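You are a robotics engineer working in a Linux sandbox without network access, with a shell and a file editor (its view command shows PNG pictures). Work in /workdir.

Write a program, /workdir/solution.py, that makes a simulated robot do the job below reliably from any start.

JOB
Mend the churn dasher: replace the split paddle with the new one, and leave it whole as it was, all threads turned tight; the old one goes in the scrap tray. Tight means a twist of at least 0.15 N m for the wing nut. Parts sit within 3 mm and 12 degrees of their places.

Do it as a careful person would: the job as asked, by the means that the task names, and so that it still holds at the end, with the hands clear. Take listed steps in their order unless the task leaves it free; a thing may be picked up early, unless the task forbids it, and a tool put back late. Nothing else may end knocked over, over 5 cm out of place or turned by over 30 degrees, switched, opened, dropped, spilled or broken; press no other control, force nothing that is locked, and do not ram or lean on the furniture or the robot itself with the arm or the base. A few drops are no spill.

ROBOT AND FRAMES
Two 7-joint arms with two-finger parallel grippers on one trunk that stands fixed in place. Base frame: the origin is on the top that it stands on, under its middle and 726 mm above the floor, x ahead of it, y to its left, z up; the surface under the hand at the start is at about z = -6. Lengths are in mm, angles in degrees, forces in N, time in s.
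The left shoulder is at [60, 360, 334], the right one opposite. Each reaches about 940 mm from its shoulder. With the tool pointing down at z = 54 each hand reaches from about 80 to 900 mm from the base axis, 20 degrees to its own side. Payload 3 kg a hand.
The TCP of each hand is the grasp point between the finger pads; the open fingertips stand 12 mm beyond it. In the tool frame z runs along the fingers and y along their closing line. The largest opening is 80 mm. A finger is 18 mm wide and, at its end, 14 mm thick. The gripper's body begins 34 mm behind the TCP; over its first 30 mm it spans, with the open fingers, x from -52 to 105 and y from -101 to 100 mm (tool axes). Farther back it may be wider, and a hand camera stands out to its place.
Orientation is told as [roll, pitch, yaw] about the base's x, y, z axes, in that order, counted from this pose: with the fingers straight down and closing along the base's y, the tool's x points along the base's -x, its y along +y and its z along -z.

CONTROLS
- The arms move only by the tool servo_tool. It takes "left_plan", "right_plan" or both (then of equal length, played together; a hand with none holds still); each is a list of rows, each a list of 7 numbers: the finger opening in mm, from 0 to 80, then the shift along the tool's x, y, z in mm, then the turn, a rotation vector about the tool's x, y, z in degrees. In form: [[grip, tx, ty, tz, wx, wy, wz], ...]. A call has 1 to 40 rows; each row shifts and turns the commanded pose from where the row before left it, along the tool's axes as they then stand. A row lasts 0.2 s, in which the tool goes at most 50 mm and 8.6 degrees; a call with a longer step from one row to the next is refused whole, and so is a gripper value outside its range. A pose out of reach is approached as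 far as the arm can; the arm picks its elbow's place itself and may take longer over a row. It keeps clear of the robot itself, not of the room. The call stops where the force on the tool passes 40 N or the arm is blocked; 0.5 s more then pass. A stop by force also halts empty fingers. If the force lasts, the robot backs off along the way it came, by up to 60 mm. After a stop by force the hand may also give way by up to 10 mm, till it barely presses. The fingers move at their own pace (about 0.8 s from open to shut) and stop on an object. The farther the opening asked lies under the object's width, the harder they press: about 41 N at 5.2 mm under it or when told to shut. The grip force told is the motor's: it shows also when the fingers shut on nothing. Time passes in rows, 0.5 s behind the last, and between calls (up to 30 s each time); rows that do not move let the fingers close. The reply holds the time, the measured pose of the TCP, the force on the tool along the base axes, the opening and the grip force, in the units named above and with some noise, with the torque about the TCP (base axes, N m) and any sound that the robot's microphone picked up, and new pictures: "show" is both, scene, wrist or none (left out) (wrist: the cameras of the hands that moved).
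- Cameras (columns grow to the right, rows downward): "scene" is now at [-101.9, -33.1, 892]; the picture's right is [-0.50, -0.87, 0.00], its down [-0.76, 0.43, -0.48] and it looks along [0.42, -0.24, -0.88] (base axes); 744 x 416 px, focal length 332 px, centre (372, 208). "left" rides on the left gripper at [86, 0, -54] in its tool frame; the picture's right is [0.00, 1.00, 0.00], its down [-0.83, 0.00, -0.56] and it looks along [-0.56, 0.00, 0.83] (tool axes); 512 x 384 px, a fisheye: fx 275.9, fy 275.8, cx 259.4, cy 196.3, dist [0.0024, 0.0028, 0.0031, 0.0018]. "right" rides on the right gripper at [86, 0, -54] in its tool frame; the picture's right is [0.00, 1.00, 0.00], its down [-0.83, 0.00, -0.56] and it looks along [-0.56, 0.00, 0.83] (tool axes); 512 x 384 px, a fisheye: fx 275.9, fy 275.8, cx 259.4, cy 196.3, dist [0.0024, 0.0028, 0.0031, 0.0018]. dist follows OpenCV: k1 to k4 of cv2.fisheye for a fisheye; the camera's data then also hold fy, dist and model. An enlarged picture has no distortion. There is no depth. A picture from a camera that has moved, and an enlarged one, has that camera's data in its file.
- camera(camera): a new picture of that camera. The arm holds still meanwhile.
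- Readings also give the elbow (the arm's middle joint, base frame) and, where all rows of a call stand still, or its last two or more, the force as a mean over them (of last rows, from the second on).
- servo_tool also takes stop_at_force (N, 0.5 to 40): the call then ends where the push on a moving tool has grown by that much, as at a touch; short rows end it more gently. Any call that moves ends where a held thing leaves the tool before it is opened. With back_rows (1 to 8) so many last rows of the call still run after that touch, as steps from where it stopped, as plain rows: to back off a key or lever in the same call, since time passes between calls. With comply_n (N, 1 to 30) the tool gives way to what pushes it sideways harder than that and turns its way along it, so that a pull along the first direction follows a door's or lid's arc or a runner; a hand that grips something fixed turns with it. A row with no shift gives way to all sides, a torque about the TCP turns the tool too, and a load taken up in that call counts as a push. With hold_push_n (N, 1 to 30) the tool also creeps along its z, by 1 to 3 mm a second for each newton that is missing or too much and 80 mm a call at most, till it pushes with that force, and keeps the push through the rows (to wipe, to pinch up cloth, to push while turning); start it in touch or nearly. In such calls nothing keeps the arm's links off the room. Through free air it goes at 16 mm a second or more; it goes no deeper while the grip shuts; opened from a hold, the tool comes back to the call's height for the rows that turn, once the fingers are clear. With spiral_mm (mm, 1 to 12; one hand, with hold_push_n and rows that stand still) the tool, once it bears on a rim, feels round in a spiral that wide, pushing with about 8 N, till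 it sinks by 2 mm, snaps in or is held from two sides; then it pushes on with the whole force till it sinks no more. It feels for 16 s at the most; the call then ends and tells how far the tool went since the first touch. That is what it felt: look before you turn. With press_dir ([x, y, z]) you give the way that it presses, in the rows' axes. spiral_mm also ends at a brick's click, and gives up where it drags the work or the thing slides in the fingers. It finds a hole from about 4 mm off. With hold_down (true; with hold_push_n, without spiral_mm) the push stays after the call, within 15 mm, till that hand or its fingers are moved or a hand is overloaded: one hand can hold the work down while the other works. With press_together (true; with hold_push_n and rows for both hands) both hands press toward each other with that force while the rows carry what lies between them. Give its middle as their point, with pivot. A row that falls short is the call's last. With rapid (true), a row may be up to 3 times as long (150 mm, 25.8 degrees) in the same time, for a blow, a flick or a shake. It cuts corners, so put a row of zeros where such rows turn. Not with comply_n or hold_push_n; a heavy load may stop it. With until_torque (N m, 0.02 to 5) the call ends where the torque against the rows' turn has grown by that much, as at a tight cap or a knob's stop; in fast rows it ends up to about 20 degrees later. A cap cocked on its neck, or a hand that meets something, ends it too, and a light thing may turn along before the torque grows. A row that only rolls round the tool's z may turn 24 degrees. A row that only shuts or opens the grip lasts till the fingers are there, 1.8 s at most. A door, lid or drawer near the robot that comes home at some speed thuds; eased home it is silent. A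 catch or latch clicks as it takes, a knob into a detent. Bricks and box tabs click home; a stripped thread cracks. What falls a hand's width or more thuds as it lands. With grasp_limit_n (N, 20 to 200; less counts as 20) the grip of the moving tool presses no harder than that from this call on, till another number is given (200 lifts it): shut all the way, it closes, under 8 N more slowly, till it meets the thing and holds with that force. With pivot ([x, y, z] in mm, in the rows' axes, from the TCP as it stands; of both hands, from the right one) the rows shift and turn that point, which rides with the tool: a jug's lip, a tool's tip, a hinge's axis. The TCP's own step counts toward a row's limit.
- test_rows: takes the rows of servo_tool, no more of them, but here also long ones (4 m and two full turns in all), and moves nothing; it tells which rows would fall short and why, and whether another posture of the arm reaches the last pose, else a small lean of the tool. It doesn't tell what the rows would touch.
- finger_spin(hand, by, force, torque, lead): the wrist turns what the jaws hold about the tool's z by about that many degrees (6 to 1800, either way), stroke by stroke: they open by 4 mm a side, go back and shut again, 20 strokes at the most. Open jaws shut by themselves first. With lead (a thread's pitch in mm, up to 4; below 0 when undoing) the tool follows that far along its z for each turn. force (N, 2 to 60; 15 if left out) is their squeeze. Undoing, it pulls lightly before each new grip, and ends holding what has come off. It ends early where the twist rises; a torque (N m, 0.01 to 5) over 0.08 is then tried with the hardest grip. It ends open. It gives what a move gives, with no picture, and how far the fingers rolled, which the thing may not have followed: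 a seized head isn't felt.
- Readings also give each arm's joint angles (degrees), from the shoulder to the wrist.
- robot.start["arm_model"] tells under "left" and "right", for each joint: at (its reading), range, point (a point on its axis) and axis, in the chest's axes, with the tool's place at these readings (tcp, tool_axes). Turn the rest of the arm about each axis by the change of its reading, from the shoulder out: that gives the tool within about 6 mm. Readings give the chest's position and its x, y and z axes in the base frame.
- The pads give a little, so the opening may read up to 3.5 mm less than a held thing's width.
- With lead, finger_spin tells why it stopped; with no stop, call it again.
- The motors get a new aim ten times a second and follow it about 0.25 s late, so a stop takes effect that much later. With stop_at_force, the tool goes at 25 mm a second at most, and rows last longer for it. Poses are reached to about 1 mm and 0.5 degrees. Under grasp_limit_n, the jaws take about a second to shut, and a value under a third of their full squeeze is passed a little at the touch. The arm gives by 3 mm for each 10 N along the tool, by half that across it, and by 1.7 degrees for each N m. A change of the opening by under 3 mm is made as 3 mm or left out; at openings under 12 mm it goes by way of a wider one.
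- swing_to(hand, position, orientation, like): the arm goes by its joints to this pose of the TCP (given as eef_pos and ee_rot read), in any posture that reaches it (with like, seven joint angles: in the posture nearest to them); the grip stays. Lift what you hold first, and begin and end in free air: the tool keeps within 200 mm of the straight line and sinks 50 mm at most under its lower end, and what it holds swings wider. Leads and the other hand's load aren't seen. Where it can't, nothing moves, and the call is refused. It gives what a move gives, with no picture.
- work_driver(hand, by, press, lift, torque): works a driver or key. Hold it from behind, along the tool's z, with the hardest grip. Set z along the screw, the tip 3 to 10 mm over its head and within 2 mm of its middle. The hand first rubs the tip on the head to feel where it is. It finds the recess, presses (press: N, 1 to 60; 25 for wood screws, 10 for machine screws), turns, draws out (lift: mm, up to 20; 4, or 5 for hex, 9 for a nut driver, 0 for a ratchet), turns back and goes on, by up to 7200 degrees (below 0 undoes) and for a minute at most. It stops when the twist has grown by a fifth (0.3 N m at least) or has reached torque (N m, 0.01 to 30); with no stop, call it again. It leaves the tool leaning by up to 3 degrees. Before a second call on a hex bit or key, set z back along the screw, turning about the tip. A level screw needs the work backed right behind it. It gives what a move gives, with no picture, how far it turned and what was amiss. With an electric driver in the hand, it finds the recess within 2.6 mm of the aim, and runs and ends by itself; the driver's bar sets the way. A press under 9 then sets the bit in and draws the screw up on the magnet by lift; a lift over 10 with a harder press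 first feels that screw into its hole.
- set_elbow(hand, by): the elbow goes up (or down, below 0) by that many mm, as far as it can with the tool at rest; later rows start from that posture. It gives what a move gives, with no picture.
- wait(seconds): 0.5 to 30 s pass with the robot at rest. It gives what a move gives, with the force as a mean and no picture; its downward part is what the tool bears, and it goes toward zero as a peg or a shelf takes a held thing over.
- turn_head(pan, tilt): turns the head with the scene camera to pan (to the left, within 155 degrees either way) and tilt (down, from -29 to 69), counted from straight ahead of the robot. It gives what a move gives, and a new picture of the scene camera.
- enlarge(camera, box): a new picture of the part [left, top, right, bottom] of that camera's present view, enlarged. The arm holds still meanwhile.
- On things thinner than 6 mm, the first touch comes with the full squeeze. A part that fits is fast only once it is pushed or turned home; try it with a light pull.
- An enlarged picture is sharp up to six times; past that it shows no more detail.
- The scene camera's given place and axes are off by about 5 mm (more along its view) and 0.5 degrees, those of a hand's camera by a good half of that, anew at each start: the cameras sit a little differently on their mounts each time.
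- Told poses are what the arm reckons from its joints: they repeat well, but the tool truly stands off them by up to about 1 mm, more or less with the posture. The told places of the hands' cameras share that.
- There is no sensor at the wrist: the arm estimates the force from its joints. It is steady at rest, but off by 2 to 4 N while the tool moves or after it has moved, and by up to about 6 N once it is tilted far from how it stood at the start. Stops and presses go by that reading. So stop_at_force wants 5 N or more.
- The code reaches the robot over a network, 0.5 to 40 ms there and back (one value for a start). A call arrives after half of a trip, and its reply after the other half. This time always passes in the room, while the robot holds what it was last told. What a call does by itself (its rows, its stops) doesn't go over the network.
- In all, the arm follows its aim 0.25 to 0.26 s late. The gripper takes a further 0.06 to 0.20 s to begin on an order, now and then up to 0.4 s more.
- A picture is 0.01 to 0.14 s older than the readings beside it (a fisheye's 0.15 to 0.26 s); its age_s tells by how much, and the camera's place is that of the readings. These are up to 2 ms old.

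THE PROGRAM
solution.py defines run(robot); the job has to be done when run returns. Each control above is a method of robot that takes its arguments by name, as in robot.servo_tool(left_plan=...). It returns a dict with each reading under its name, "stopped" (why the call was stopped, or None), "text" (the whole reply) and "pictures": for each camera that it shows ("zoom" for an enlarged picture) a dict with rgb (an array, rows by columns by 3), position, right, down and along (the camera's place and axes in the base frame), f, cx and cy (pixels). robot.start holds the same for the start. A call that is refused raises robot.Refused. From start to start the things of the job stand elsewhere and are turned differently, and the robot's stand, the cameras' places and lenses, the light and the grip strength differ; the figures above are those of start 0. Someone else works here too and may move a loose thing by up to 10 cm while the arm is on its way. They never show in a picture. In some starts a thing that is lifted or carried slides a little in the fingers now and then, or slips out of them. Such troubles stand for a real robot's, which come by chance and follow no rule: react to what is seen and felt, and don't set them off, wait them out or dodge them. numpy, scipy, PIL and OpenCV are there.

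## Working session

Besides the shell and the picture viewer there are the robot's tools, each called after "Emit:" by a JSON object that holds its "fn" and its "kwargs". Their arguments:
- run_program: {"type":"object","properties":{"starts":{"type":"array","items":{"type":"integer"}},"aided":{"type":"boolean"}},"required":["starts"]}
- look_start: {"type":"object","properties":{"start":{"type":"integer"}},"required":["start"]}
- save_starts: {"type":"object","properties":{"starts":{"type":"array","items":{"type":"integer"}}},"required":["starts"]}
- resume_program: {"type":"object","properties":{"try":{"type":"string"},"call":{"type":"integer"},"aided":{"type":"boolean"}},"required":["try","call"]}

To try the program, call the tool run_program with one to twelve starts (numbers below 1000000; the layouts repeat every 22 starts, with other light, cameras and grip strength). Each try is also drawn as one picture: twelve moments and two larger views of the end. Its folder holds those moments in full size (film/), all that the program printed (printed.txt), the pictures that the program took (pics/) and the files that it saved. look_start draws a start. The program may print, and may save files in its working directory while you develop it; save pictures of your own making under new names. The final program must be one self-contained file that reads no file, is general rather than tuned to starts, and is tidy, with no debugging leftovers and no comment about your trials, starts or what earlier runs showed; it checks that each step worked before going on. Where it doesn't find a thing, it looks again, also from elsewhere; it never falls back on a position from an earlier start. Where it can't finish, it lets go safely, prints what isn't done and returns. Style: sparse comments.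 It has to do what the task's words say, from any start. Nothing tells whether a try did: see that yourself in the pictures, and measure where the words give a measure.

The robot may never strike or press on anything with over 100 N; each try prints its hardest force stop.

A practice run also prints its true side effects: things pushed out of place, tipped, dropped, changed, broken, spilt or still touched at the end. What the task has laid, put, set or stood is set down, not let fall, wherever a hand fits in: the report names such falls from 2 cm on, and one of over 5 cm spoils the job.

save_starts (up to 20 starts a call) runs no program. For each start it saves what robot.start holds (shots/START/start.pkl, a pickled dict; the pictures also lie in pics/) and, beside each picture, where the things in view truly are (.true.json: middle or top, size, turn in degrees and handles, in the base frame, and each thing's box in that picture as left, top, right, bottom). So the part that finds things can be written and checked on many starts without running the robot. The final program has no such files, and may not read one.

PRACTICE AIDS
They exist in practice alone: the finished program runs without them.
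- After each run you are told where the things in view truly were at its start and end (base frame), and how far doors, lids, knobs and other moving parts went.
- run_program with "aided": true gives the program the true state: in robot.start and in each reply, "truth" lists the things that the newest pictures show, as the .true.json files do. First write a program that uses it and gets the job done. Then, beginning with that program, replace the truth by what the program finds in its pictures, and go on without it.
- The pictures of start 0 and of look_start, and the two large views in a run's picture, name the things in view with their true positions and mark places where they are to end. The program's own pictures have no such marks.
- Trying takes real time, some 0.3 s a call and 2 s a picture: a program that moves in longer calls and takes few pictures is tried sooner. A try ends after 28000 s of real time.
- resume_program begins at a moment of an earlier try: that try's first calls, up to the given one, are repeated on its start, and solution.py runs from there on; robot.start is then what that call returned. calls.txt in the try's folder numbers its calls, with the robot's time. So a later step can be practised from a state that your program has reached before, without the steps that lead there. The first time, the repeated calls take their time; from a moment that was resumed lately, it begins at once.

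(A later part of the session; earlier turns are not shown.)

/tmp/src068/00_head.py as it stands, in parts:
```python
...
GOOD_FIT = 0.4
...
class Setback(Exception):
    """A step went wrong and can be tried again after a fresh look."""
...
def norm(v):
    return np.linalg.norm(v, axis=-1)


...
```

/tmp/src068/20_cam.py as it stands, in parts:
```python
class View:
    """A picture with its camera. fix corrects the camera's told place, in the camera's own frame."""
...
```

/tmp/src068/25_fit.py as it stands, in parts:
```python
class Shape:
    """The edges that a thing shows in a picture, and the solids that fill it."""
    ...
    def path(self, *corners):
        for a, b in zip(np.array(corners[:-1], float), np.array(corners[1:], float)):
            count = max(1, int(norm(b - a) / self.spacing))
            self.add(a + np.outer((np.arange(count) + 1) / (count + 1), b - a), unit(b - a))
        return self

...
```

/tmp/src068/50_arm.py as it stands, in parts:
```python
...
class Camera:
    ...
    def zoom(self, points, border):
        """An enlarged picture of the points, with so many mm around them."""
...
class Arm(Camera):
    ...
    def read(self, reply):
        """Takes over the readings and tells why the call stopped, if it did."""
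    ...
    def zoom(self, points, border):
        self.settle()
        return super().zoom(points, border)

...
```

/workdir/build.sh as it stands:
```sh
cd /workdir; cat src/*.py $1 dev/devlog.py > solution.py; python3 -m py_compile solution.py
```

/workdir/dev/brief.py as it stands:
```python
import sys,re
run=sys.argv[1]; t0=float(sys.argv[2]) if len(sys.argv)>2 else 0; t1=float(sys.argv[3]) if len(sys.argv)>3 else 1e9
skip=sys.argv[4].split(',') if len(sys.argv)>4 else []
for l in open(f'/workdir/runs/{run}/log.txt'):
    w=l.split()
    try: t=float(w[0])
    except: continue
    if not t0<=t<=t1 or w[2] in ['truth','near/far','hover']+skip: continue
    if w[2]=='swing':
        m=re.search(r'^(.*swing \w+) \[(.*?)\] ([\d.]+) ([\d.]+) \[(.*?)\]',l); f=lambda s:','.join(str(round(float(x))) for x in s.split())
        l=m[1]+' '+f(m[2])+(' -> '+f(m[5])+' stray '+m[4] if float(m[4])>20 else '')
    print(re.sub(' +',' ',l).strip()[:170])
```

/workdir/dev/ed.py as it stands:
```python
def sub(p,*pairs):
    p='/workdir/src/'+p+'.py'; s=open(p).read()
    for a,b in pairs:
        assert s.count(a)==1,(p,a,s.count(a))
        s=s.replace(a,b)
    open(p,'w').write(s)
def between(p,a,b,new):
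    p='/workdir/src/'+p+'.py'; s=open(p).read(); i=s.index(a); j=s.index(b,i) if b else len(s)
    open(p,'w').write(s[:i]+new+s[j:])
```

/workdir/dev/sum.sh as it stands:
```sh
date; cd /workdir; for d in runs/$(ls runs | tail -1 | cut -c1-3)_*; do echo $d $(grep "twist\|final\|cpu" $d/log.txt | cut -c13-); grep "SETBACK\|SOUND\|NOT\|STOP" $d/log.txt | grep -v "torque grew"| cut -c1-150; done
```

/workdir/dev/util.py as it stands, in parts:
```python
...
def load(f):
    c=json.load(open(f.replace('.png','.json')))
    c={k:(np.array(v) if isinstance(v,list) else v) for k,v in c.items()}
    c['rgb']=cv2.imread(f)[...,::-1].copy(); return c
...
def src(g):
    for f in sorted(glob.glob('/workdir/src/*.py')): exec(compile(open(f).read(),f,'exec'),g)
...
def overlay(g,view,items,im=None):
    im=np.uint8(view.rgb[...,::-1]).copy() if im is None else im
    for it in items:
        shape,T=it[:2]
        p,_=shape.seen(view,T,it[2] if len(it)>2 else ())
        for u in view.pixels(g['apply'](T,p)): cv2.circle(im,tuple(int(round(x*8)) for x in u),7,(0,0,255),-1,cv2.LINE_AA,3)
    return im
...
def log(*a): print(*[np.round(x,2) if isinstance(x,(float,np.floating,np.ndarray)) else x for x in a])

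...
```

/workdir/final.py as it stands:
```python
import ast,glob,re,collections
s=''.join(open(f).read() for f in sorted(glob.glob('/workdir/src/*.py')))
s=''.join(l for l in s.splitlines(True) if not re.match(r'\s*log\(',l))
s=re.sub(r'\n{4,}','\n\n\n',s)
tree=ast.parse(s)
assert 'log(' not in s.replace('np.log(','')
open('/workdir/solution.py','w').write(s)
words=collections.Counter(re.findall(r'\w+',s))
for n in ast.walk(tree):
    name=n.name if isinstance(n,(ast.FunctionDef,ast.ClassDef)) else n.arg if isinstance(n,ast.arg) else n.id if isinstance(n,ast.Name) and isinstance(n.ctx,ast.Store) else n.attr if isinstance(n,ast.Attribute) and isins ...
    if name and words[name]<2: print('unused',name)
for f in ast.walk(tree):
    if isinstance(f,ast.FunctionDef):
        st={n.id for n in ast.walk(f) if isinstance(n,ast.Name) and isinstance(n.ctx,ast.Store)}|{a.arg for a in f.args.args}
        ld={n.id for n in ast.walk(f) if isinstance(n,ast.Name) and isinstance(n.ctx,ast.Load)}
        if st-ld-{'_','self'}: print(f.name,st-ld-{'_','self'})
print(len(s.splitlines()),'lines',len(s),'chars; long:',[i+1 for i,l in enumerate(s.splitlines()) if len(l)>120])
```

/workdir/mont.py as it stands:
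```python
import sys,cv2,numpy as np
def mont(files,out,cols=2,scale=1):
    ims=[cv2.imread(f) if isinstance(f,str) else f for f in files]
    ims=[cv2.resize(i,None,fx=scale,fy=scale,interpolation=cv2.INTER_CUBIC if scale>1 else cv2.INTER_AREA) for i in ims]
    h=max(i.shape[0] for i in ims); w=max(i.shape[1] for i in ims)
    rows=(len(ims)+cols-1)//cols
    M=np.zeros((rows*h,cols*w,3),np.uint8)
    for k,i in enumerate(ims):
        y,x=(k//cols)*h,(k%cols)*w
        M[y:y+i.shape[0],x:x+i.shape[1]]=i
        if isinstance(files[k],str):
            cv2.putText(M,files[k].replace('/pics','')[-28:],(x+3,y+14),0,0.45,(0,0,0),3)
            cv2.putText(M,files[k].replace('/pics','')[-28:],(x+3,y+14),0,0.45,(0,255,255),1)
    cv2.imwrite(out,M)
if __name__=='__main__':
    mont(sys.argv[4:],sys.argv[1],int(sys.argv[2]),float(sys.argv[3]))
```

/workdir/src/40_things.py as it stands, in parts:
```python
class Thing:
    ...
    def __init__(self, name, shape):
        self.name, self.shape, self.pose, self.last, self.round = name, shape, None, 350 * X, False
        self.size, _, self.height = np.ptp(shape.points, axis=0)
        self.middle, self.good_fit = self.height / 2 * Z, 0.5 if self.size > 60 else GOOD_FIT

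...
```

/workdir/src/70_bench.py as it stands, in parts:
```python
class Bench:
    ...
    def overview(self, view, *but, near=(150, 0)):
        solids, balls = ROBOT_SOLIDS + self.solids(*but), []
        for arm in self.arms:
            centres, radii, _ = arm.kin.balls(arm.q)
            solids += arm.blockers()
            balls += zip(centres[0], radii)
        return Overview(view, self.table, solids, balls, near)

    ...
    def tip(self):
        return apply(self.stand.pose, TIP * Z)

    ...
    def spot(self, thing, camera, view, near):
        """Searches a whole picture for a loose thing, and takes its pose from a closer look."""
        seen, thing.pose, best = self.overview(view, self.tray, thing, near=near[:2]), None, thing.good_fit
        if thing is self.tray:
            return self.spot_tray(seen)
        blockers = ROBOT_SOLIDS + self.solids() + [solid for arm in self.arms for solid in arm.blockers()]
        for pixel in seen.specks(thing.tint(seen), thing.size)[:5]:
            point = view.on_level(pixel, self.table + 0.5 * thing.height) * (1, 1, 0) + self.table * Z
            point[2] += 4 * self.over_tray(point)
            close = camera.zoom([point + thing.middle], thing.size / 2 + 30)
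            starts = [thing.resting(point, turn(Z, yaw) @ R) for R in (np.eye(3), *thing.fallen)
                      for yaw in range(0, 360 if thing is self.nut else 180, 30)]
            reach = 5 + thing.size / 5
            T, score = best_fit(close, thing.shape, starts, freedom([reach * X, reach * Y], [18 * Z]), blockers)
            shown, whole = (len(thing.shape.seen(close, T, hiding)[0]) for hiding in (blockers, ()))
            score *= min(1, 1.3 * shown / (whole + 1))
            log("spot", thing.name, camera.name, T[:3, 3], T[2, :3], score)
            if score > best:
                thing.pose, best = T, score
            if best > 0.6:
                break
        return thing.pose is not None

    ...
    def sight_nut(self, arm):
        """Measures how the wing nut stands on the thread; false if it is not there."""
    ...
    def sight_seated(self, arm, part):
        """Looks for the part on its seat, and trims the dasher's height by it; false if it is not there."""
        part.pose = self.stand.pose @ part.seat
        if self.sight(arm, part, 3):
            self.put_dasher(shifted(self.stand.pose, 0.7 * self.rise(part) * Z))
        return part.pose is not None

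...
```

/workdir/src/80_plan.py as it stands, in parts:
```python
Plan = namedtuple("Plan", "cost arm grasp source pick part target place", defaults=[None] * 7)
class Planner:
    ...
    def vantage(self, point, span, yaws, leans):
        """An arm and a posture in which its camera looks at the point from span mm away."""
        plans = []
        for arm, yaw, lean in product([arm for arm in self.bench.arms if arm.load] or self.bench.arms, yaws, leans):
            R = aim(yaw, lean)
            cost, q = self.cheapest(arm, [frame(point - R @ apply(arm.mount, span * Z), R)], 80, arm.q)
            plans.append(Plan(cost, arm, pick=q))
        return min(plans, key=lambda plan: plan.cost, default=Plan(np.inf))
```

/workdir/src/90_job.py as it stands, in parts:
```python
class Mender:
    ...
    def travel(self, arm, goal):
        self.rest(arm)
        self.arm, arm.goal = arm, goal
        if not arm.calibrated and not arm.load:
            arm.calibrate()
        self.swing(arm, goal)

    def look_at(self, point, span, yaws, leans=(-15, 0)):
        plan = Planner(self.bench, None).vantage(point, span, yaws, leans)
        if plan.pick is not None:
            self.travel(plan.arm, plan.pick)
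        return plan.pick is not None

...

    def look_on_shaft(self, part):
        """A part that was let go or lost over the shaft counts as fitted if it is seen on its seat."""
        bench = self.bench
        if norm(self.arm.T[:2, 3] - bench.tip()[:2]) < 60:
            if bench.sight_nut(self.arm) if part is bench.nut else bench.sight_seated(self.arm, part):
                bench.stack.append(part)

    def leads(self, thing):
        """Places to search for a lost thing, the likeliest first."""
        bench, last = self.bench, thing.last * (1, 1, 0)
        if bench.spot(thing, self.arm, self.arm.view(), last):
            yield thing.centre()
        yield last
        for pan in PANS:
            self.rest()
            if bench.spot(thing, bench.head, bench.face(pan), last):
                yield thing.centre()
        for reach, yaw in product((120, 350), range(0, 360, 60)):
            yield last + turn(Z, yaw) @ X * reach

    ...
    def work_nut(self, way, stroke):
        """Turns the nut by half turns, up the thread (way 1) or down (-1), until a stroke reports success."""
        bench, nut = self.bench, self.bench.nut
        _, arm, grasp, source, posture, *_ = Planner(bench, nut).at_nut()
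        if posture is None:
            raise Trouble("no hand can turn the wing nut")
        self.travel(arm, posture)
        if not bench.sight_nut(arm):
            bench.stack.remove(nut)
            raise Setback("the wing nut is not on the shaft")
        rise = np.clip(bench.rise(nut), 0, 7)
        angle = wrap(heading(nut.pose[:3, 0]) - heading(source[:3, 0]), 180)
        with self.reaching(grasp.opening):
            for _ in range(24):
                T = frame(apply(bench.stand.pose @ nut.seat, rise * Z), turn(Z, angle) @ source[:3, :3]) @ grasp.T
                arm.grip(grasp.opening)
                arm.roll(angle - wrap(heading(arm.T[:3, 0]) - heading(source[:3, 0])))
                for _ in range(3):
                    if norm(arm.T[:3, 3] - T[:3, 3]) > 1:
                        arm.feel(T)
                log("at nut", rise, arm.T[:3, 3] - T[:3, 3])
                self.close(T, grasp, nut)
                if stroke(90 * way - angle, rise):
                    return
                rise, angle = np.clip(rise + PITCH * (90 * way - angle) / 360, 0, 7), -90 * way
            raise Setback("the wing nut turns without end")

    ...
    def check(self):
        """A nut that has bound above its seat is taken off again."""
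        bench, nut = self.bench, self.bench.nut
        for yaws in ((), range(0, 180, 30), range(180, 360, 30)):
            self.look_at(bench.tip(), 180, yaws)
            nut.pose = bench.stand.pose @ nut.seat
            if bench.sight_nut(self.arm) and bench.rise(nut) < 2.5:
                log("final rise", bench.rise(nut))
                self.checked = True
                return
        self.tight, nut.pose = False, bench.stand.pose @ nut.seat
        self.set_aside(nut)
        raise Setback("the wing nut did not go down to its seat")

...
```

```bash
cd /workdir; python3 dev/brief.py 072_start1023 420 505 swing; grep -h -B1 "sight \(spacer\|brass\|new\|upper\)" runs/0[67]*/log.txt >/dev/null; python3 - <<'EOF'
import glob,collections
S=collections.defaultdict(list)
for f in glob.glob('/workdir/runs/0[67]*/log.txt'):
    e=False
    for l in open(f):
        w=l.split()
        if len(w)<3: continue
        if w[2]=='entered': e=True
        elif w[2]=='SETBACK': e=False
        elif w[2]=='sight' and e:
            e=False; S[w[3]].append(float(l.split('[')[0].split()[-1]))
for k in S: print(k,sorted(S[k])[:14],len(S[k]))
EOF
cd dev; python3 - <<'EOF'
from util import *
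src(globals())
fits=[]
with open('../runs/072_start1023/fits.pkl','rb') as f:
    while 1:
        try: fits.append(pickle.load(f))
        except EOFError: break
ims=[]
for d in fits:
    if d['n'] in (337,):
        v=View(load('../runs/072_start1023/pics/%03d_zoom.png'%(d['n']+1))); v.T=d['cam']; s=Shape(); s.__dict__=d['shape']
        print(d['out'][1]); ims+=[np.uint8(v.rgb[...,::-1]),overlay(globals(),v,[(s,d['out'][0],d['blockers'])])]
cv2.imwrite('/tmp/a.png',np.hstack(ims))
EOF
```

```text
423.2 #278 shaft 0.5 [215.6 132.77 -7.21] -88.57 2
423.2 #278 tip 0.7 [-0.01 0.04 0.01]
424.3 #280 held new paddle 0.79 [ 0.31 -0.46 -0.14] [-0. -1.51 -0. ]
429.7 #285 entered 6.04 [ 0.17 0.18 96.46] [-0.6 0.7 0.6]
432.3 #286 bumped [ 0.47 -0.42 55.46] [ 0. -2. 2.4]
433.3 #287 bumped [ 0.77 -0.32 54.66] [-0.3 -1. 1.6]
434.2 #288 bumped [ 0.77 -0.32 54.26] [-0.8 0. 1.8]
437.7 #289 SETBACK the new paddle did not go down to its seat
437.7 #289 plan new paddle 2.3 right [38.78 0.46 41.13] -1.0 [215.59 132.81 72.8 ]
441.0 #293 shaft 0.47 [215.36 132.89 -7.2 ] -87.76 2
441.0 #293 tip 0.71 [0. 0.06 0.01]
442.1 #295 held new paddle 0.77 [ 0.07 0.17 -0.13] [0. 0.44 0. ]
447.5 #300 entered 7.28 [ 0.12 -0.08 95.22] [-1.2 0.2 1.6]
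453.8 #302 lowered True [ 0.22 -0.18 -0.58] [-1.3 0.1 2.3]
461.2 #306 sight new paddle 0.76 [-0.09 -0.25 -0.75] 0.32
461.2 #306 plan spacer 4.24 right [ 0. 0. 15.] -0.71 [215.36 132.95 107.99]
467.8 #312 sight spacer 0.54 [-0.39 0. -0.12] 0.0
469.8 #315 sight spacer 0.67 [ 0.38 -0.24 -0.25] 0.0
474.5 #319 gripped 22.8 [0.62 0.29 0.86]
480.7 #324 shaft 0.5 [215.29 132.65 -7.71] -87.46 2
480.7 #324 tip 0.74 [ 0.08 -0.2 0.02]
481.8 #326 held spacer 0.68 [ 0.62 -0.3 -0.67] [ 0.03 0.06 -0. ]
487.2 #331 entered 6.89 [ 0.56 -0.29 59.91] [-2.6 -0.3 0.9]
491.9 #333 lowered True [-0.04 0.51 0.51] [-2.1 -0.4 0.9]
498.1 #337 sight spacer 0.39 [-0.12 1.03 0.71] 0.0
498.1 #337 SETBACK the spacer is not on its seat
500.6 #341 spot spacer right [ 308.33 -316.14 8.27] [-1. 0. 0.] 0.39
502.3 #343 spot spacer right [-146. 216.11 4.27] [-1. 0. 0.] 0.3
504.1 #345 spot spacer right [-535.22 -77.33 4.27] [-1. 0. 0.] 0.02
new [0.76, 0.79, 0.8, 0.8, 0.81, 0.81, 0.81, 0.82, 0.82, 0.82, 0.82, 0.82, 0.83, 0.84] 36
spacer [0.39, 0.47, 0.49, 0.49, 0.5, 0.5, 0.51, 0.52, 0.52, 0.52, 0.52, 0.53, 0.53, 0.53] 36
upper [0.81, 0.82, 0.82, 0.83, 0.83, 0.84, 0.84, 0.85, 0.85, 0.86, 0.86, 0.87, 0.87, 0.87] 35
brass [0.73, 0.74, 0.76, 0.78, 0.78, 0.78, 0.8, 0.81, 0.81, 0.82, 0.83, 0.83, 0.84, 0.84] 35Traceback (most recent call last):
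  File "<stdin>", line 11, in <module>
  File "/workdir/dev/util.py", line 6, in load
    c=json.load(open(f.replace('.png','.json')))
                ~~~~^^^^^^^^^^^^^^^^^^^^^^^^^^^
FileNotFoundError: [Errno 2] No such file or directory: '../runs/072_start1023/pics/338_zoom.json'
```

View /tmp/a.png

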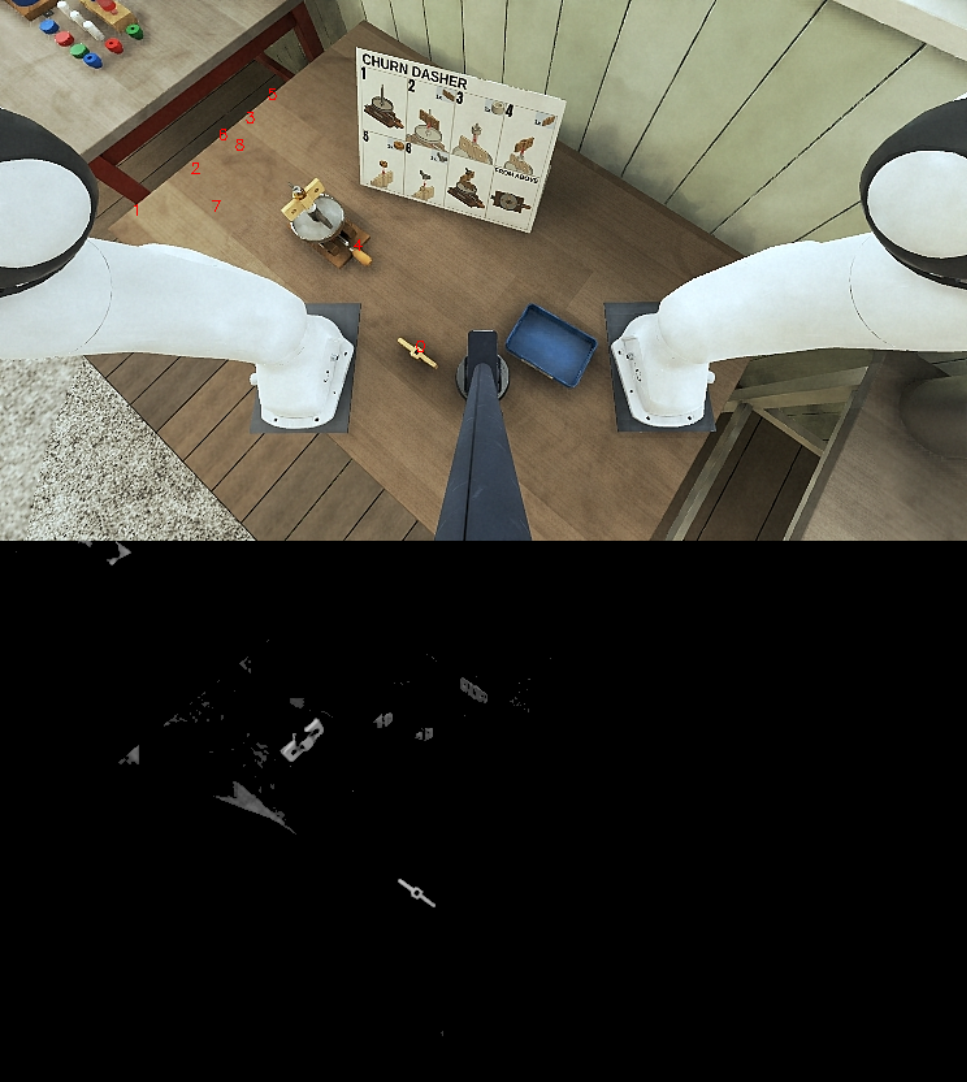

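```bash
cd /workdir/dev; ls ../runs/072_start1023/pics | wc -l; ls ../runs/072_start1023/pics | grep "^33" | tr '\n' ' '; cat >> util.py <<'EOF'
def fits(run,g):
    out=[]
    with open('/workdir/runs/%s/fits.pkl'%run,'rb') as f:
        while 1:
            try: d=pickle.load(f)
            except EOFError: return out
            s=g['Shape'](); s.__dict__=d['shape']; d['shape']=s; d['png']='/workdir/runs/%s/pics/%03d_zoom.png'%(run,d['n']+1); out.append(d)
def fview(d,g):
    v=g['View'](load(d['png'])); v.T=d['cam']; return v
EOF
ls ../runs/072_start1023/pics | tail -3; ls ../runs/071_start1020/pics | tail -3
```

```text
306
331_zoom.json 331_zoom.png 333_zoom.json 333_zoom.png 646_zoom.png
648_zoom.json
648_zoom.png
460_zoom.png
530_zoom.json
530_zoom.png
```

```bash
cd /workdir/dev; python3 - <<'EOF'
s=open('util.py').read()
s=s.replace("    out=[]\n    with open('/workdir/runs/%s/fits.pkl'","    out=[]; P=dict(zip([int(l.split()[0]) for l in open('/workdir/runs/%s/calls.txt'%run) if 'enlarge' in l],sorted(glob.glob('/workdir/runs/%s/pics/*zoom.png'%run),key=lambda p:int(os.path.basename(p).split('_')[0]))))\n    with open('/workdir/runs/%s/fits.pkl'").replace("'/workdir/runs/%s/pics/%03d_zoom.png'%(run,d['n']+1)","P.get(d['n'])")
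open('util.py','w').write(s)
EOF
grep -c enlarge ../runs/072_start1023/calls.txt; ls ../runs/072_start1023/pics/*zoom.png | wc -l
python3 - <<'EOF'
from util import *
src(globals())
ims=[]
for d in fits('072_start1023',globals()):
    if d['n'] in (337,):
        v=fview(d,globals()); print(d['png'],d['out'][1]); ims+=[np.uint8(v.rgb[...,::-1]),overlay(globals(),v,[(d['shape'],d['out'][0],d['blockers'])])]
cv2.imwrite('/tmp/a.png',np.hstack(ims))
EOF
```

```text
127
127
/workdir/runs/072_start1023/pics/377_zoom.png 0.39055534662384295
```

View /tmp/a.png

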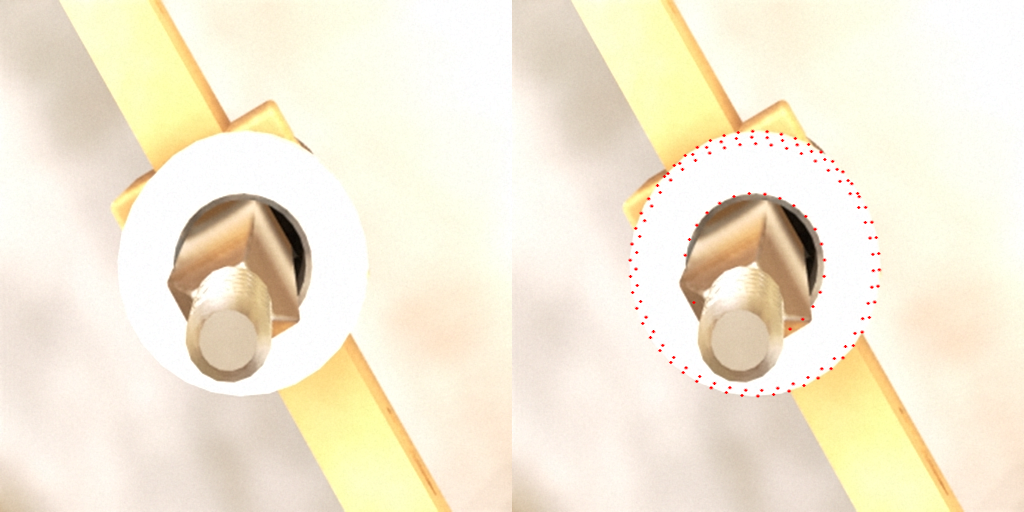

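```bash
cd /workdir; python3 - <<'EOF'
import glob,collections,re
S=collections.defaultdict(list)
for f in glob.glob('/workdir/runs/0[567]*/log.txt'):
    L=[l for l in open(f) if 'truth' not in l]+['']
    for l,nx in zip(L,L[1:]):
        w=l.split()
        if len(w)>3 and w[2] in('sight','held','nut','calibrate'):
            S[w[2],w[3]*(w[2]!='nut')].append((float(l.split('[')[0].split()[-1]),'*'*('not where' in nx)))
for k in sorted(S): print(*k,len(S[k]),*['%.2f%s'%x for x in sorted(S[k])[:14]])
EOF
```

```text
Traceback (most recent call last):
  File "<stdin>", line 8, in <module>
ValueError: could not convert string to float: 'nut'
```

```bash
cd /workdir; cat > dev/t64.py <<'EOF'
import glob,collections,re,sys
S=collections.defaultdict(list)
for f in glob.glob('/workdir/runs/%s*/log.txt'%sys.argv[1]):
    L=[l for l in open(f) if 'truth' not in l]+['']
    for l,nx in zip(L,L[1:]):
        w=l.split()
        if len(w)>3 and w[2] in('sight','held','nut','calibrate'):
            try: S[w[2],w[3]*(w[2]!='nut')].append((float(l.split('[')[0].split()[-1]),'*'*('not where' in nx)))
            except: pass
for k in sorted(S): print(*k,len(S[k]),*['%.2f%s'%x for x in sorted(S[k])[:14]])
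EOF
python3 dev/t64.py '0[567]'
```

```text
calibrate left 50 0.79 0.80 0.81 0.81 0.82 0.82 0.83 0.83 0.84 0.84 0.84 0.84 0.85 0.86
calibrate right 53 0.79 0.81 0.81 0.83 0.84 0.84 0.84 0.84 0.84 0.84 0.84 0.85 0.85 0.85
held brass 115 0.66 0.70 0.70 0.70 0.71 0.71 0.71 0.72 0.72 0.73 0.74 0.74 0.74 0.75
held new 92 0.73 0.75 0.77 0.78 0.79 0.80 0.80 0.81 0.81 0.82 0.82 0.82 0.82 0.82
held spacer 116 0.62 0.65 0.65 0.66 0.66 0.67 0.67 0.67 0.67 0.67 0.67 0.68 0.68 0.68
held split 68 0.66 0.71 0.73 0.73 0.74 0.75 0.75 0.77 0.77 0.78 0.78 0.78 0.79 0.80
held upper 114 0.65 0.73 0.73 0.74 0.75 0.75 0.75 0.75 0.76 0.77 0.77 0.77 0.77 0.77
held wing 141 0.09 0.10 0.12 0.18 0.53 0.54 0.55 0.56 0.56 0.56 0.57 0.57 0.57 0.57
nut  268 0.08 0.53 0.58 0.59 0.59 0.61 0.63 0.63 0.63 0.63 0.63 0.63 0.64 0.64
sight brass 236 0.00* 0.01* 0.02* 0.52 0.52 0.53 0.54 0.57 0.57 0.58 0.58 0.59 0.59 0.59
sight new 223 0.01* 0.04* 0.05* 0.06* 0.53 0.76 0.78 0.79 0.80 0.80 0.81 0.81 0.81 0.81
sight scrap 60 0.67 0.70 0.70 0.73 0.74 0.75 0.75 0.76 0.76 0.76 0.77 0.78 0.78 0.78
sight spacer 237 0.01* 0.01* 0.03* 0.39 0.45 0.47 0.48 0.49 0.49 0.49 0.50 0.50 0.51 0.51
sight split 85 0.58 0.61 0.61 0.67 0.68 0.71 0.73 0.74 0.75 0.75 0.76 0.76 0.76 0.77
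sight upper 237 0.05* 0.12* 0.71 0.76 0.79 0.80 0.80 0.81 0.81 0.82 0.82 0.82 0.83 0.83
sight wing 233 0.01* 0.48 0.50 0.50 0.50 0.52 0.52 0.54 0.54 0.54 0.54 0.54 0.55 0.55
```

```bash
cd /workdir && cat > /tmp/e.py <<'EOF'
import sys; sys.path.insert(0,'dev')
from ed import *
sub('40_things',('0.5 if self.size > 60 else GOOD_FIT','0.5 if self.size > 60 else 0.28'))
sub('70_bench',('''        seen, thing.pose, best = self.overview(view, self.tray, thing, near=near[:2]), None, thing.good_fit
''','''        seen = self.overview(view, self.tray, thing, near=near[:2])
        thing.pose, best = None, max(thing.good_fit, GOOD_FIT)
'''))
between('90_job','    def look_on_shaft(self, part):','    def leads(','''    def shaft_views(self):
        """The arm as it stands, then an arm that looks at the shaft from one side and from the other."""
        yield self.arm
        for yaws in (range(0, 180, 30), range(180, 360, 30)):
            if self.look_at(self.bench.tip(), 180, yaws):
                yield self.arm

    def look_on_shaft(self, part):
        """A part that was let go or lost over the shaft counts as fitted if it is seen on its seat."""
        bench = self.bench
        if norm(self.arm.T[:2, 3] - bench.tip()[:2]) < 60:
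            for arm in self.shaft_views():
                if bench.sight_nut(arm) if part is bench.nut else bench.sight_seated(arm, part):
                    bench.stack.append(part)
                    return

''')
sub('90_job',('''        for yaws in ((), range(0, 180, 30), range(180, 360, 30)):
            self.look_at(bench.tip(), 180, yaws)
            nut.pose = bench.stand.pose @ nut.seat
            if bench.sight_nut(self.arm) and''','''        for arm in self.shaft_views():
            nut.pose = bench.stand.pose @ nut.seat
            if bench.sight_nut(arm) and'''),
('''        self.travel(arm, posture)
        if not bench.sight_nut(arm):
            bench.stack.remove(nut)
            raise Setback("the wing nut is not on the shaft")
''','''        self.travel(arm, posture)
        if not bench.sight_nut(arm):
            bench.stack.remove(nut)
            raise Setback("the wing nut is not to be seen on the shaft", nut)
'''))
sub('80_plan',(', default=Plan(np.inf))',')'))
for f in ('00_head','90_job'):
    p='/workdir/src/%s.py'%f; s=open(p).read().replace('dropped','missing'); open(p,'w').write(s)
EOF
python3 /tmp/e.py; python3 final.py; grep -n missing src/*.py; sh build.sh
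```

```text
unused run
1816 lines 87799 chars; long: []
src/00_head.py:31:    def __init__(self, reason, missing=None):
src/00_head.py:33:        self.missing = missing
src/90_job.py:35:        if setback.missing:
src/90_job.py:37:                self.look_on_shaft(setback.missing)
src/90_job.py:136:            if setback.missing:
```

Emit:
{"fn": "run_program", "kwargs": {"starts": [1023,1025,1026,1027,1028,1029,1030,1031,1032,1033,1034,1035], "aided": true}}

```text
start 1023: the program ran to its end; ended at 705 s after 490 calls; force stops 0; side effects: none; picture: runs/073_start1023/film.png
truly, at the start (base frame, mm): paddle middle [91.0, 45.0, 11.0], turned -80.0 degrees; spacer middle [216.0, 132.0, 115.0], turned -88.0 degrees; paddle middle [216.0, 132.0, 140.0], turned 2.0 degrees; brass collar middle [216.0, 132.0, 162.0], turned -88.0 degrees; wing nut middle [216.0, 132.0, 176.0], turned -88.0 degrees; split paddle middle [216.0, 132.0, 90.0], turned -88.0 degrees; dash scrap top [369.0, -310.0, -3.0], turned -97.0 degrees; leaflet middle [602.0, -92.0, 125.0], turned -92.0 degrees
truly, at the end (base frame, mm): paddle middle [216.0, 132.0, 91.0], turned -89.0 degrees; spacer middle [217.0, 132.0, 116.0], turned -54.0 degrees; paddle middle [216.0, 132.0, 140.0], turned 2.0 degrees; brass collar middle [216.0, 133.0, 162.0], turned -86.0 degrees; wing nut middle [216.0, 132.0, 176.0], turned 110.0 degrees; split paddle middle [369.0, -309.0, 15.0], turned -96.0 degrees; dash scrap top [369.0, -310.0, -3.0], turned -97.0 degrees
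Trying again: the new paddle did not go down to its seat.
Trying again: the new paddle did not go down to its seat.
The dasher is mended and the split paddle is in the scrap tray.

start 1025: the program ran to its end; ended at 687 s after 465 calls; force stops 0; side effects: none; picture: runs/073_start1025/film.png
truly, at the start (base frame, mm): paddle middle [165.0, -151.0, 8.0], turned -105.0 degrees; spacer middle [217.0, 105.0, 113.0], turned -94.0 degrees; paddle middle [217.0, 105.0, 138.0], turned -4.0 degrees; brass collar middle [217.0, 105.0, 160.0], turned -94.0 degrees; wing nut middle [217.0, 105.0, 174.0], turned -94.0 degrees; split paddle middle [217.0, 105.0, 88.0], turned -94.0 degrees; dash scrap top [307.0, -303.0, -6.0], turned -62.0 degrees; leaflet middle [576.0, -124.0, 123.0], turned -80.0 degrees
truly, at the end (base frame, mm): paddle middle [218.0, 104.0, 88.0], turned -95.0 degrees; spacer middle [218.0, 105.0, 113.0], turned -72.0 degrees; paddle middle [218.0, 105.0, 138.0], turned -5.0 degrees; brass collar middle [218.0, 105.0, 160.0], turned -63.0 degrees; wing nut middle [217.0, 105.0, 174.0], turned 113.0 degrees; split paddle middle [307.0, -304.0, 12.0], turned 153.0 degrees; dash scrap top [307.0, -303.0, -6.0], turned -61.0 degrees
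Trying again: the upper paddle slipped out of the fingers.
The dasher is mended and the split paddle is in the scrap tray.

start 1026: the program ran to its end; ended at 716 s after 477 calls; force stops 0; side effects: none; picture: runs/073_start1026/film.png
truly, at the start (base frame, mm): paddle middle [243.0, 283.0, 10.0], turned -131.0 degrees; spacer middle [390.0, 406.0, 115.0], turned -132.0 degrees; paddle middle [390.0, 406.0, 140.0], turned -42.0 degrees; brass collar middle [390.0, 406.0, 162.0], turned -132.0 degrees; wing nut middle [390.0, 406.0, 176.0], turned -132.0 degrees; split paddle middle [390.0, 406.0, 90.0], turned -132.0 degrees; dash scrap top [116.0, 102.0, -4.0], turned -133.0 degrees; leaflet middle [465.0, 112.0, 125.0], turned -129.0 degrees
truly, at the end (base frame, mm): paddle middle [390.0, 407.0, 90.0], turned 48.0 degrees; spacer middle [391.0, 407.0, 115.0], turned -162.0 degrees; paddle middle [390.0, 406.0, 140.0], turned -38.0 degrees; brass collar middle [391.0, 406.0, 162.0], turned -132.0 degrees; wing nut middle [390.0, 406.0, 176.0], turned 54.0 degrees; split paddle middle [116.0, 102.0, 14.0], turned 48.0 degrees; dash scrap top [116.0, 102.0, -4.0], turned -133.0 degrees
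The dasher is mended and the split paddle is in the scrap tray.

start 1027: the program ran to its end; ended at 477 s after 283 calls; force stops 0; side effects: none; picture: runs/073_start1027/film.png
truly, at the start (base frame, mm): paddle middle [271.0, -135.0, 14.0], turned 110.0 degrees; spacer middle [123.0, -79.0, 119.0], turned -38.0 degrees; paddle middle [123.0, -79.0, 144.0], turned 52.0 degrees; brass collar middle [123.0, -79.0, 166.0], turned -38.0 degrees; wing nut middle [123.0, -79.0, 180.0], turned -38.0 degrees; split paddle middle [123.0, -79.0, 94.0], turned -38.0 degrees; dash scrap top [514.0, -271.0, 0.0], turned -38.0 degrees; leaflet middle [566.0, -16.0, 129.0], turned -50.0 degrees
truly, at the end (base frame, mm): paddle middle [271.0, -135.0, 14.0], turned 110.0 degrees; spacer middle [124.0, -79.0, 119.0], turned -38.0 degrees; paddle middle [168.0, -166.0, 20.0], turned 67.0 degrees; brass collar middle [212.0, 93.0, 0.0], turned -15.0 degrees; wing nut middle [240.0, 12.0, 6.0], turned 74.0 degrees; split paddle middle [123.0, -79.0, 94.0], turned -38.0 degrees; dash scrap top [514.0, -271.0, 0.0], turned -38.0 degrees
Trying again: the upper paddle slipped out of the fingers.
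Stopped: the upper paddle is nowhere to be seen. Not done: put the split paddle in the scrap tray, fit the new paddle, fit the upper paddle, fit the brass collar, fit the wing nut, tighten the wing nut, check the dasher.

start 1028: the program ran to its end; ended at 677 s after 451 calls; force stops 0; side effects: none; picture: runs/073_start1028/film.png
truly, at the start (base frame, mm): paddle middle [152.0, -29.0, 18.0], turned 108.0 degrees; spacer middle [228.0, 152.0, 123.0], turned -87.0 degrees; paddle middle [228.0, 152.0, 147.0], turned 3.0 degrees; brass collar middle [228.0, 152.0, 169.0], turned -87.0 degrees; wing nut middle [228.0, 152.0, 183.0], turned -87.0 degrees; split paddle middle [228.0, 152.0, 98.0], turned -87.0 degrees; dash scrap top [252.0, -398.0, 4.0], turned -117.0 degrees; leaflet middle [566.0, 59.0, 132.0], turned -74.0 degrees
truly, at the end (base frame, mm): paddle middle [229.0, 151.0, 98.0], turned 92.0 degrees; spacer middle [229.0, 151.0, 123.0], turned -92.0 degrees; paddle middle [228.0, 152.0, 148.0], turned 6.0 degrees; brass collar middle [228.0, 152.0, 170.0], turned -95.0 degrees; wing nut middle [228.0, 152.0, 184.0], turned -167.0 degrees; split paddle middle [260.0, -381.0, 22.0], turned 65.0 degrees; dash scrap top [252.0, -398.0, 4.0], turned -117.0 degrees
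The dasher is mended and the split paddle is in the scrap tray.

start 1029: the program ran to its end; ended at 660 s after 448 calls; force stops 0; side effects: none; picture: runs/073_start1029/film.png
truly, at the start (base frame, mm): paddle middle [285.0, -162.0, 16.0], turned 124.0 degrees; paddle middle [124.0, -99.0, 146.0], turned 51.0 degrees; wing nut middle [124.0, -99.0, 182.0], turned -39.0 degrees; split paddle middle [124.0, -99.0, 96.0], turned -39.0 degrees; dash scrap top [547.0, -372.0, 2.0], turned -53.0 degrees; leaflet middle [552.0, 10.0, 131.0], turned -39.0 degrees; scrap tray middle [547.0, -372.0, 15.0], turned -53.0 degrees
truly, at the end (base frame, mm): paddle middle [125.0, -99.0, 96.0], turned 138.0 degrees; spacer middle [125.0, -99.0, 121.0], turned -15.0 degrees; paddle middle [124.0, -99.0, 146.0], turned 47.0 degrees; brass collar middle [124.0, -99.0, 168.0], turned -41.0 degrees; wing nut middle [124.0, -99.0, 181.0], turned 113.0 degrees; split paddle middle [548.0, -373.0, 20.0], turned 127.0 degrees; dash scrap top [547.0, -372.0, 2.0], turned -53.0 degrees
The dasher is mended and the split paddle is in the scrap tray.

start 1030: the program ran to its end; ended at 720 s after 492 calls; force stops 0; side effects: none; picture: runs/073_start1030/film.png
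truly, at the start (base frame, mm): paddle middle [329.0, -366.0, 9.0], turned 109.0 degrees; spacer middle [115.0, -87.0, 114.0], turned -40.0 degrees; paddle middle [115.0, -87.0, 139.0], turned 50.0 degrees; brass collar middle [115.0, -87.0, 161.0], turned -40.0 degrees; wing nut middle [115.0, -87.0, 175.0], turned -40.0 degrees; split paddle middle [115.0, -87.0, 89.0], turned -40.0 degrees; dash scrap top [526.0, -427.0, -5.0], turned -47.0 degrees; leaflet middle [517.0, -64.0, 124.0], turned -58.0 degrees; scrap tray middle [526.0, -427.0, 8.0], turned -47.0 degrees
truly, at the end (base frame, mm): paddle middle [115.0, -88.0, 89.0], turned -43.0 degrees; spacer middle [115.0, -88.0, 114.0], turned -46.0 degrees; paddle middle [115.0, -88.0, 139.0], turned 45.0 degrees; brass collar middle [115.0, -88.0, 161.0], turned -52.0 degrees; wing nut middle [115.0, -87.0, 174.0], turned 49.0 degrees; split paddle middle [514.0, -414.0, 13.0], turned 133.0 degrees; dash scrap top [526.0, -427.0, -5.0], turned -47.0 degrees
Trying again: the left arm has no room to go on from here.
The dasher is mended and the split paddle is in the scrap tray.

start 1031: the program ran to its end; ended at 678 s after 463 calls; force stops 0; side effects: none; picture: runs/073_start1031/film.png
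truly, at the start (base frame, mm): paddle middle [89.0, 19.0, 18.0], turned 107.0 degrees; spacer middle [271.0, 268.0, 123.0], turned -93.0 degrees; paddle middle [271.0, 268.0, 148.0], turned -3.0 degrees; brass collar middle [271.0, 268.0, 170.0], turned -93.0 degrees; wing nut middle [271.0, 268.0, 184.0], turned -93.0 degrees; split paddle middle [271.0, 268.0, 98.0], turned -93.0 degrees; dash scrap top [264.0, -321.0, 4.0], turned -128.0 degrees; leaflet middle [602.0, 129.0, 132.0], turned -96.0 degrees
truly, at the end (base frame, mm): paddle middle [271.0, 267.0, 98.0], turned -92.0 degrees; spacer middle [272.0, 268.0, 123.0], turned -96.0 degrees; paddle middle [271.0, 268.0, 148.0], turned 1.0 degrees; brass collar middle [272.0, 268.0, 170.0], turned -127.0 degrees; wing nut middle [271.0, 268.0, 184.0], turned 108.0 degrees; split paddle middle [275.0, -306.0, 22.0], turned 56.0 degrees; dash scrap top [264.0, -321.0, 4.0], turned -128.0 degrees
The dasher is mended and the split paddle is in the scrap tray.

start 1032: the program ran to its end; ended at 671 s after 448 calls; force stops 0; side effects: none; picture: runs/073_start1032/film.png
truly, at the start (base frame, mm): paddle middle [218.0, -118.0, 17.0], turned -70.0 degrees; spacer middle [258.0, 163.0, 121.0], turned -94.0 degrees; paddle middle [258.0, 163.0, 146.0], turned -4.0 degrees; brass collar middle [258.0, 163.0, 168.0], turned -94.0 degrees; wing nut middle [258.0, 163.0, 182.0], turned -94.0 degrees; split paddle middle [258.0, 163.0, 97.0], turned -94.0 degrees; dash scrap top [354.0, -336.0, 3.0], turned -63.0 degrees; leaflet middle [556.0, 38.0, 131.0], turned -81.0 degrees; scrap tray middle [354.0, -336.0, 16.0], turned -63.0 degrees
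truly, at the end (base frame, mm): paddle middle [259.0, 163.0, 97.0], turned -93.0 degrees; spacer middle [258.0, 163.0, 122.0], turned -92.0 degrees; paddle middle [258.0, 163.0, 147.0], turned 0.0 degrees; brass collar middle [258.0, 164.0, 169.0], turned -88.0 degrees; wing nut middle [258.0, 163.0, 182.0], turned 110.0 degrees; split paddle middle [354.0, -335.0, 21.0], turned -63.0 degrees; dash scrap top [354.0, -336.0, 3.0], turned -63.0 degrees
The dasher is mended and the split paddle is in the scrap tray.

start 1033: the program ran to its end; ended at 764 s after 499 calls; force stops 0; side effects: none; picture: runs/073_start1033/film.png
truly, at the start (base frame, mm): paddle middle [107.0, 36.0, 14.0], turned -8.0 degrees; paddle middle [70.0, -153.0, 144.0], turned 178.0 degrees; brass collar middle [70.0, -153.0, 166.0], turned 88.0 degrees; wing nut middle [70.0, -153.0, 180.0], turned 88.0 degrees; split paddle middle [70.0, -153.0, 94.0], turned 88.0 degrees; dash scrap top [216.0, 279.0, 0.0], turned 85.0 degrees
truly, at the end (base frame, mm): paddle middle [70.0, -153.0, 94.0], turned 86.0 degrees; spacer middle [70.0, -153.0, 119.0], turned 86.0 degrees; paddle middle [71.0, -153.0, 144.0], turned 177.0 degrees; brass collar middle [71.0, -153.0, 166.0], turned 99.0 degrees; wing nut middle [70.0, -153.0, 180.0], turned -129.0 degrees; split paddle middle [215.0, 280.0, 18.0], turned -62.0 degrees; dash scrap top [216.0, 279.0, 0.0], turned 85.0 degrees
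Trying again: the brass collar slipped out of the fingers.
The dasher is mended and the split paddle is in the scrap tray.

start 1034: the program ran to its end; ended at 749 s after 483 calls; force stops 0; side effects: none; picture: runs/073_start1034/film.png
truly, at the start (base frame, mm): paddle middle [309.0, -260.0, 16.0], turned -102.0 degrees; paddle middle [147.0, -93.0, 145.0], turned 50.0 degrees; brass collar middle [147.0, -93.0, 167.0], turned -40.0 degrees; wing nut middle [147.0, -93.0, 181.0], turned -40.0 degrees; split paddle middle [147.0, -93.0, 96.0], turned -40.0 degrees; dash scrap top [531.0, -424.0, 2.0], turned -14.0 degrees; leaflet middle [522.0, -99.0, 130.0], turned -34.0 degrees; scrap tray middle [531.0, -424.0, 15.0], turned -14.0 degrees
truly, at the end (base frame, mm): paddle middle [147.0, -93.0, 96.0], turned -42.0 degrees; spacer middle [147.0, -93.0, 121.0], turned 104.0 degrees; paddle middle [147.0, -93.0, 146.0], turned 47.0 degrees; brass collar middle [146.0, -94.0, 167.0], turned -50.0 degrees; wing nut middle [147.0, -93.0, 181.0], turned 88.0 degrees; split paddle middle [531.0, -424.0, 20.0], turned -13.0 degrees; dash scrap top [531.0, -424.0, 2.0], turned -14.0 degrees
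The dasher is mended and the split paddle is in the scrap tray.

start 1035: the program ran to its end; ended at 694 s after 453 calls; force stops 0; side effects: none; picture: runs/073_start1035/film.png
truly, at the start (base frame, mm): paddle middle [47.0, 131.0, 11.0], turned -125.0 degrees; spacer middle [328.0, 351.0, 116.0], turned -128.0 degrees; paddle middle [328.0, 351.0, 141.0], turned -38.0 degrees; brass collar middle [328.0, 351.0, 163.0], turned -128.0 degrees; wing nut middle [328.0, 351.0, 177.0], turned -128.0 degrees; split paddle middle [328.0, 351.0, 91.0], turned -128.0 degrees; dash scrap top [63.0, -138.0, -3.0], turned -122.0 degrees; leaflet middle [479.0, 60.0, 126.0], turned -108.0 degrees
truly, at the end (base frame, mm): paddle middle [329.0, 351.0, 91.0], turned 51.0 degrees; spacer middle [328.0, 351.0, 116.0], turned -131.0 degrees; paddle middle [328.0, 351.0, 141.0], turned 141.0 degrees; brass collar middle [328.0, 351.0, 163.0], turned 45.0 degrees; wing nut middle [328.0, 351.0, 177.0], turned 120.0 degrees; split paddle middle [53.0, -153.0, 15.0], turned -158.0 degrees; dash scrap top [63.0, -138.0, -3.0], turned -122.0 degrees
The dasher is mended and the split paddle is in the scrap tray.
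```

```bash
cd /workdir; sh dev/sum.sh | uniq -f2 -c
```

```text
      1 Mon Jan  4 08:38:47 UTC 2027
      1 runs/073_start1023 twist 0.52 0.52 final rise 0.31 cpu 63.91
      2  367.2 #239 SETBACK the new paddle did not go down to its seat
      1 runs/073_start1025 twist 0.34 0.42 final rise -0.15 cpu 73.32
      1  426.7 #275 STOP servo_tool stopped in row 9 (right hand): the held thing left the tool; the commanded pose is now the measured one
      1  429.7 #277 SETBACK the upper paddle slipped out of the fingers
      1 runs/073_start1026 twist 0.6 0.52 final rise 0.04 cpu 64.34
      1 runs/073_start1027 cpu 131.13
      1  260.2 #142 STOP swing_to stopped (left hand): the held thing left the tool; the commanded pose is now the measured one
      1  260.2 #142 SOUND heard: thud
      1  260.2 #142 SETBACK the upper paddle slipped out of the fingers
      1 runs/073_start1028 twist 0.69 0.63 final rise 0.06 cpu 62.65
      1 runs/073_start1029 twist 0.61 0.63 final rise 0.67 cpu 52.2
      1 runs/073_start1030 twist 0.72 0.64 final rise 0.09 cpu 73.12
      1  328.9 #212 SETBACK the left arm has no room to go on from here
      1 runs/073_start1031 twist 0.66 0.82 final rise -0.03 cpu 55.27
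      1 runs/073_start1032 twist 0.7 0.54 final rise 0.27 cpu 65.29
      1 runs/073_start1033 twist 0.36 0.4 final rise -0.23 cpu 60.82
      1  526.9 #339 STOP servo_tool stopped in row 15 (left hand): the held thing left the tool; the commanded pose is now the measured one
      1  528.8 #341 SETBACK the brass collar slipped out of the fingers
      1 runs/073_start1034 twist 0.41 0.39 final rise -0.39 cpu 74.48
      1 runs/073_start1035 twist 0.45 0.3 final rise -0.53 cpu 56.3
```

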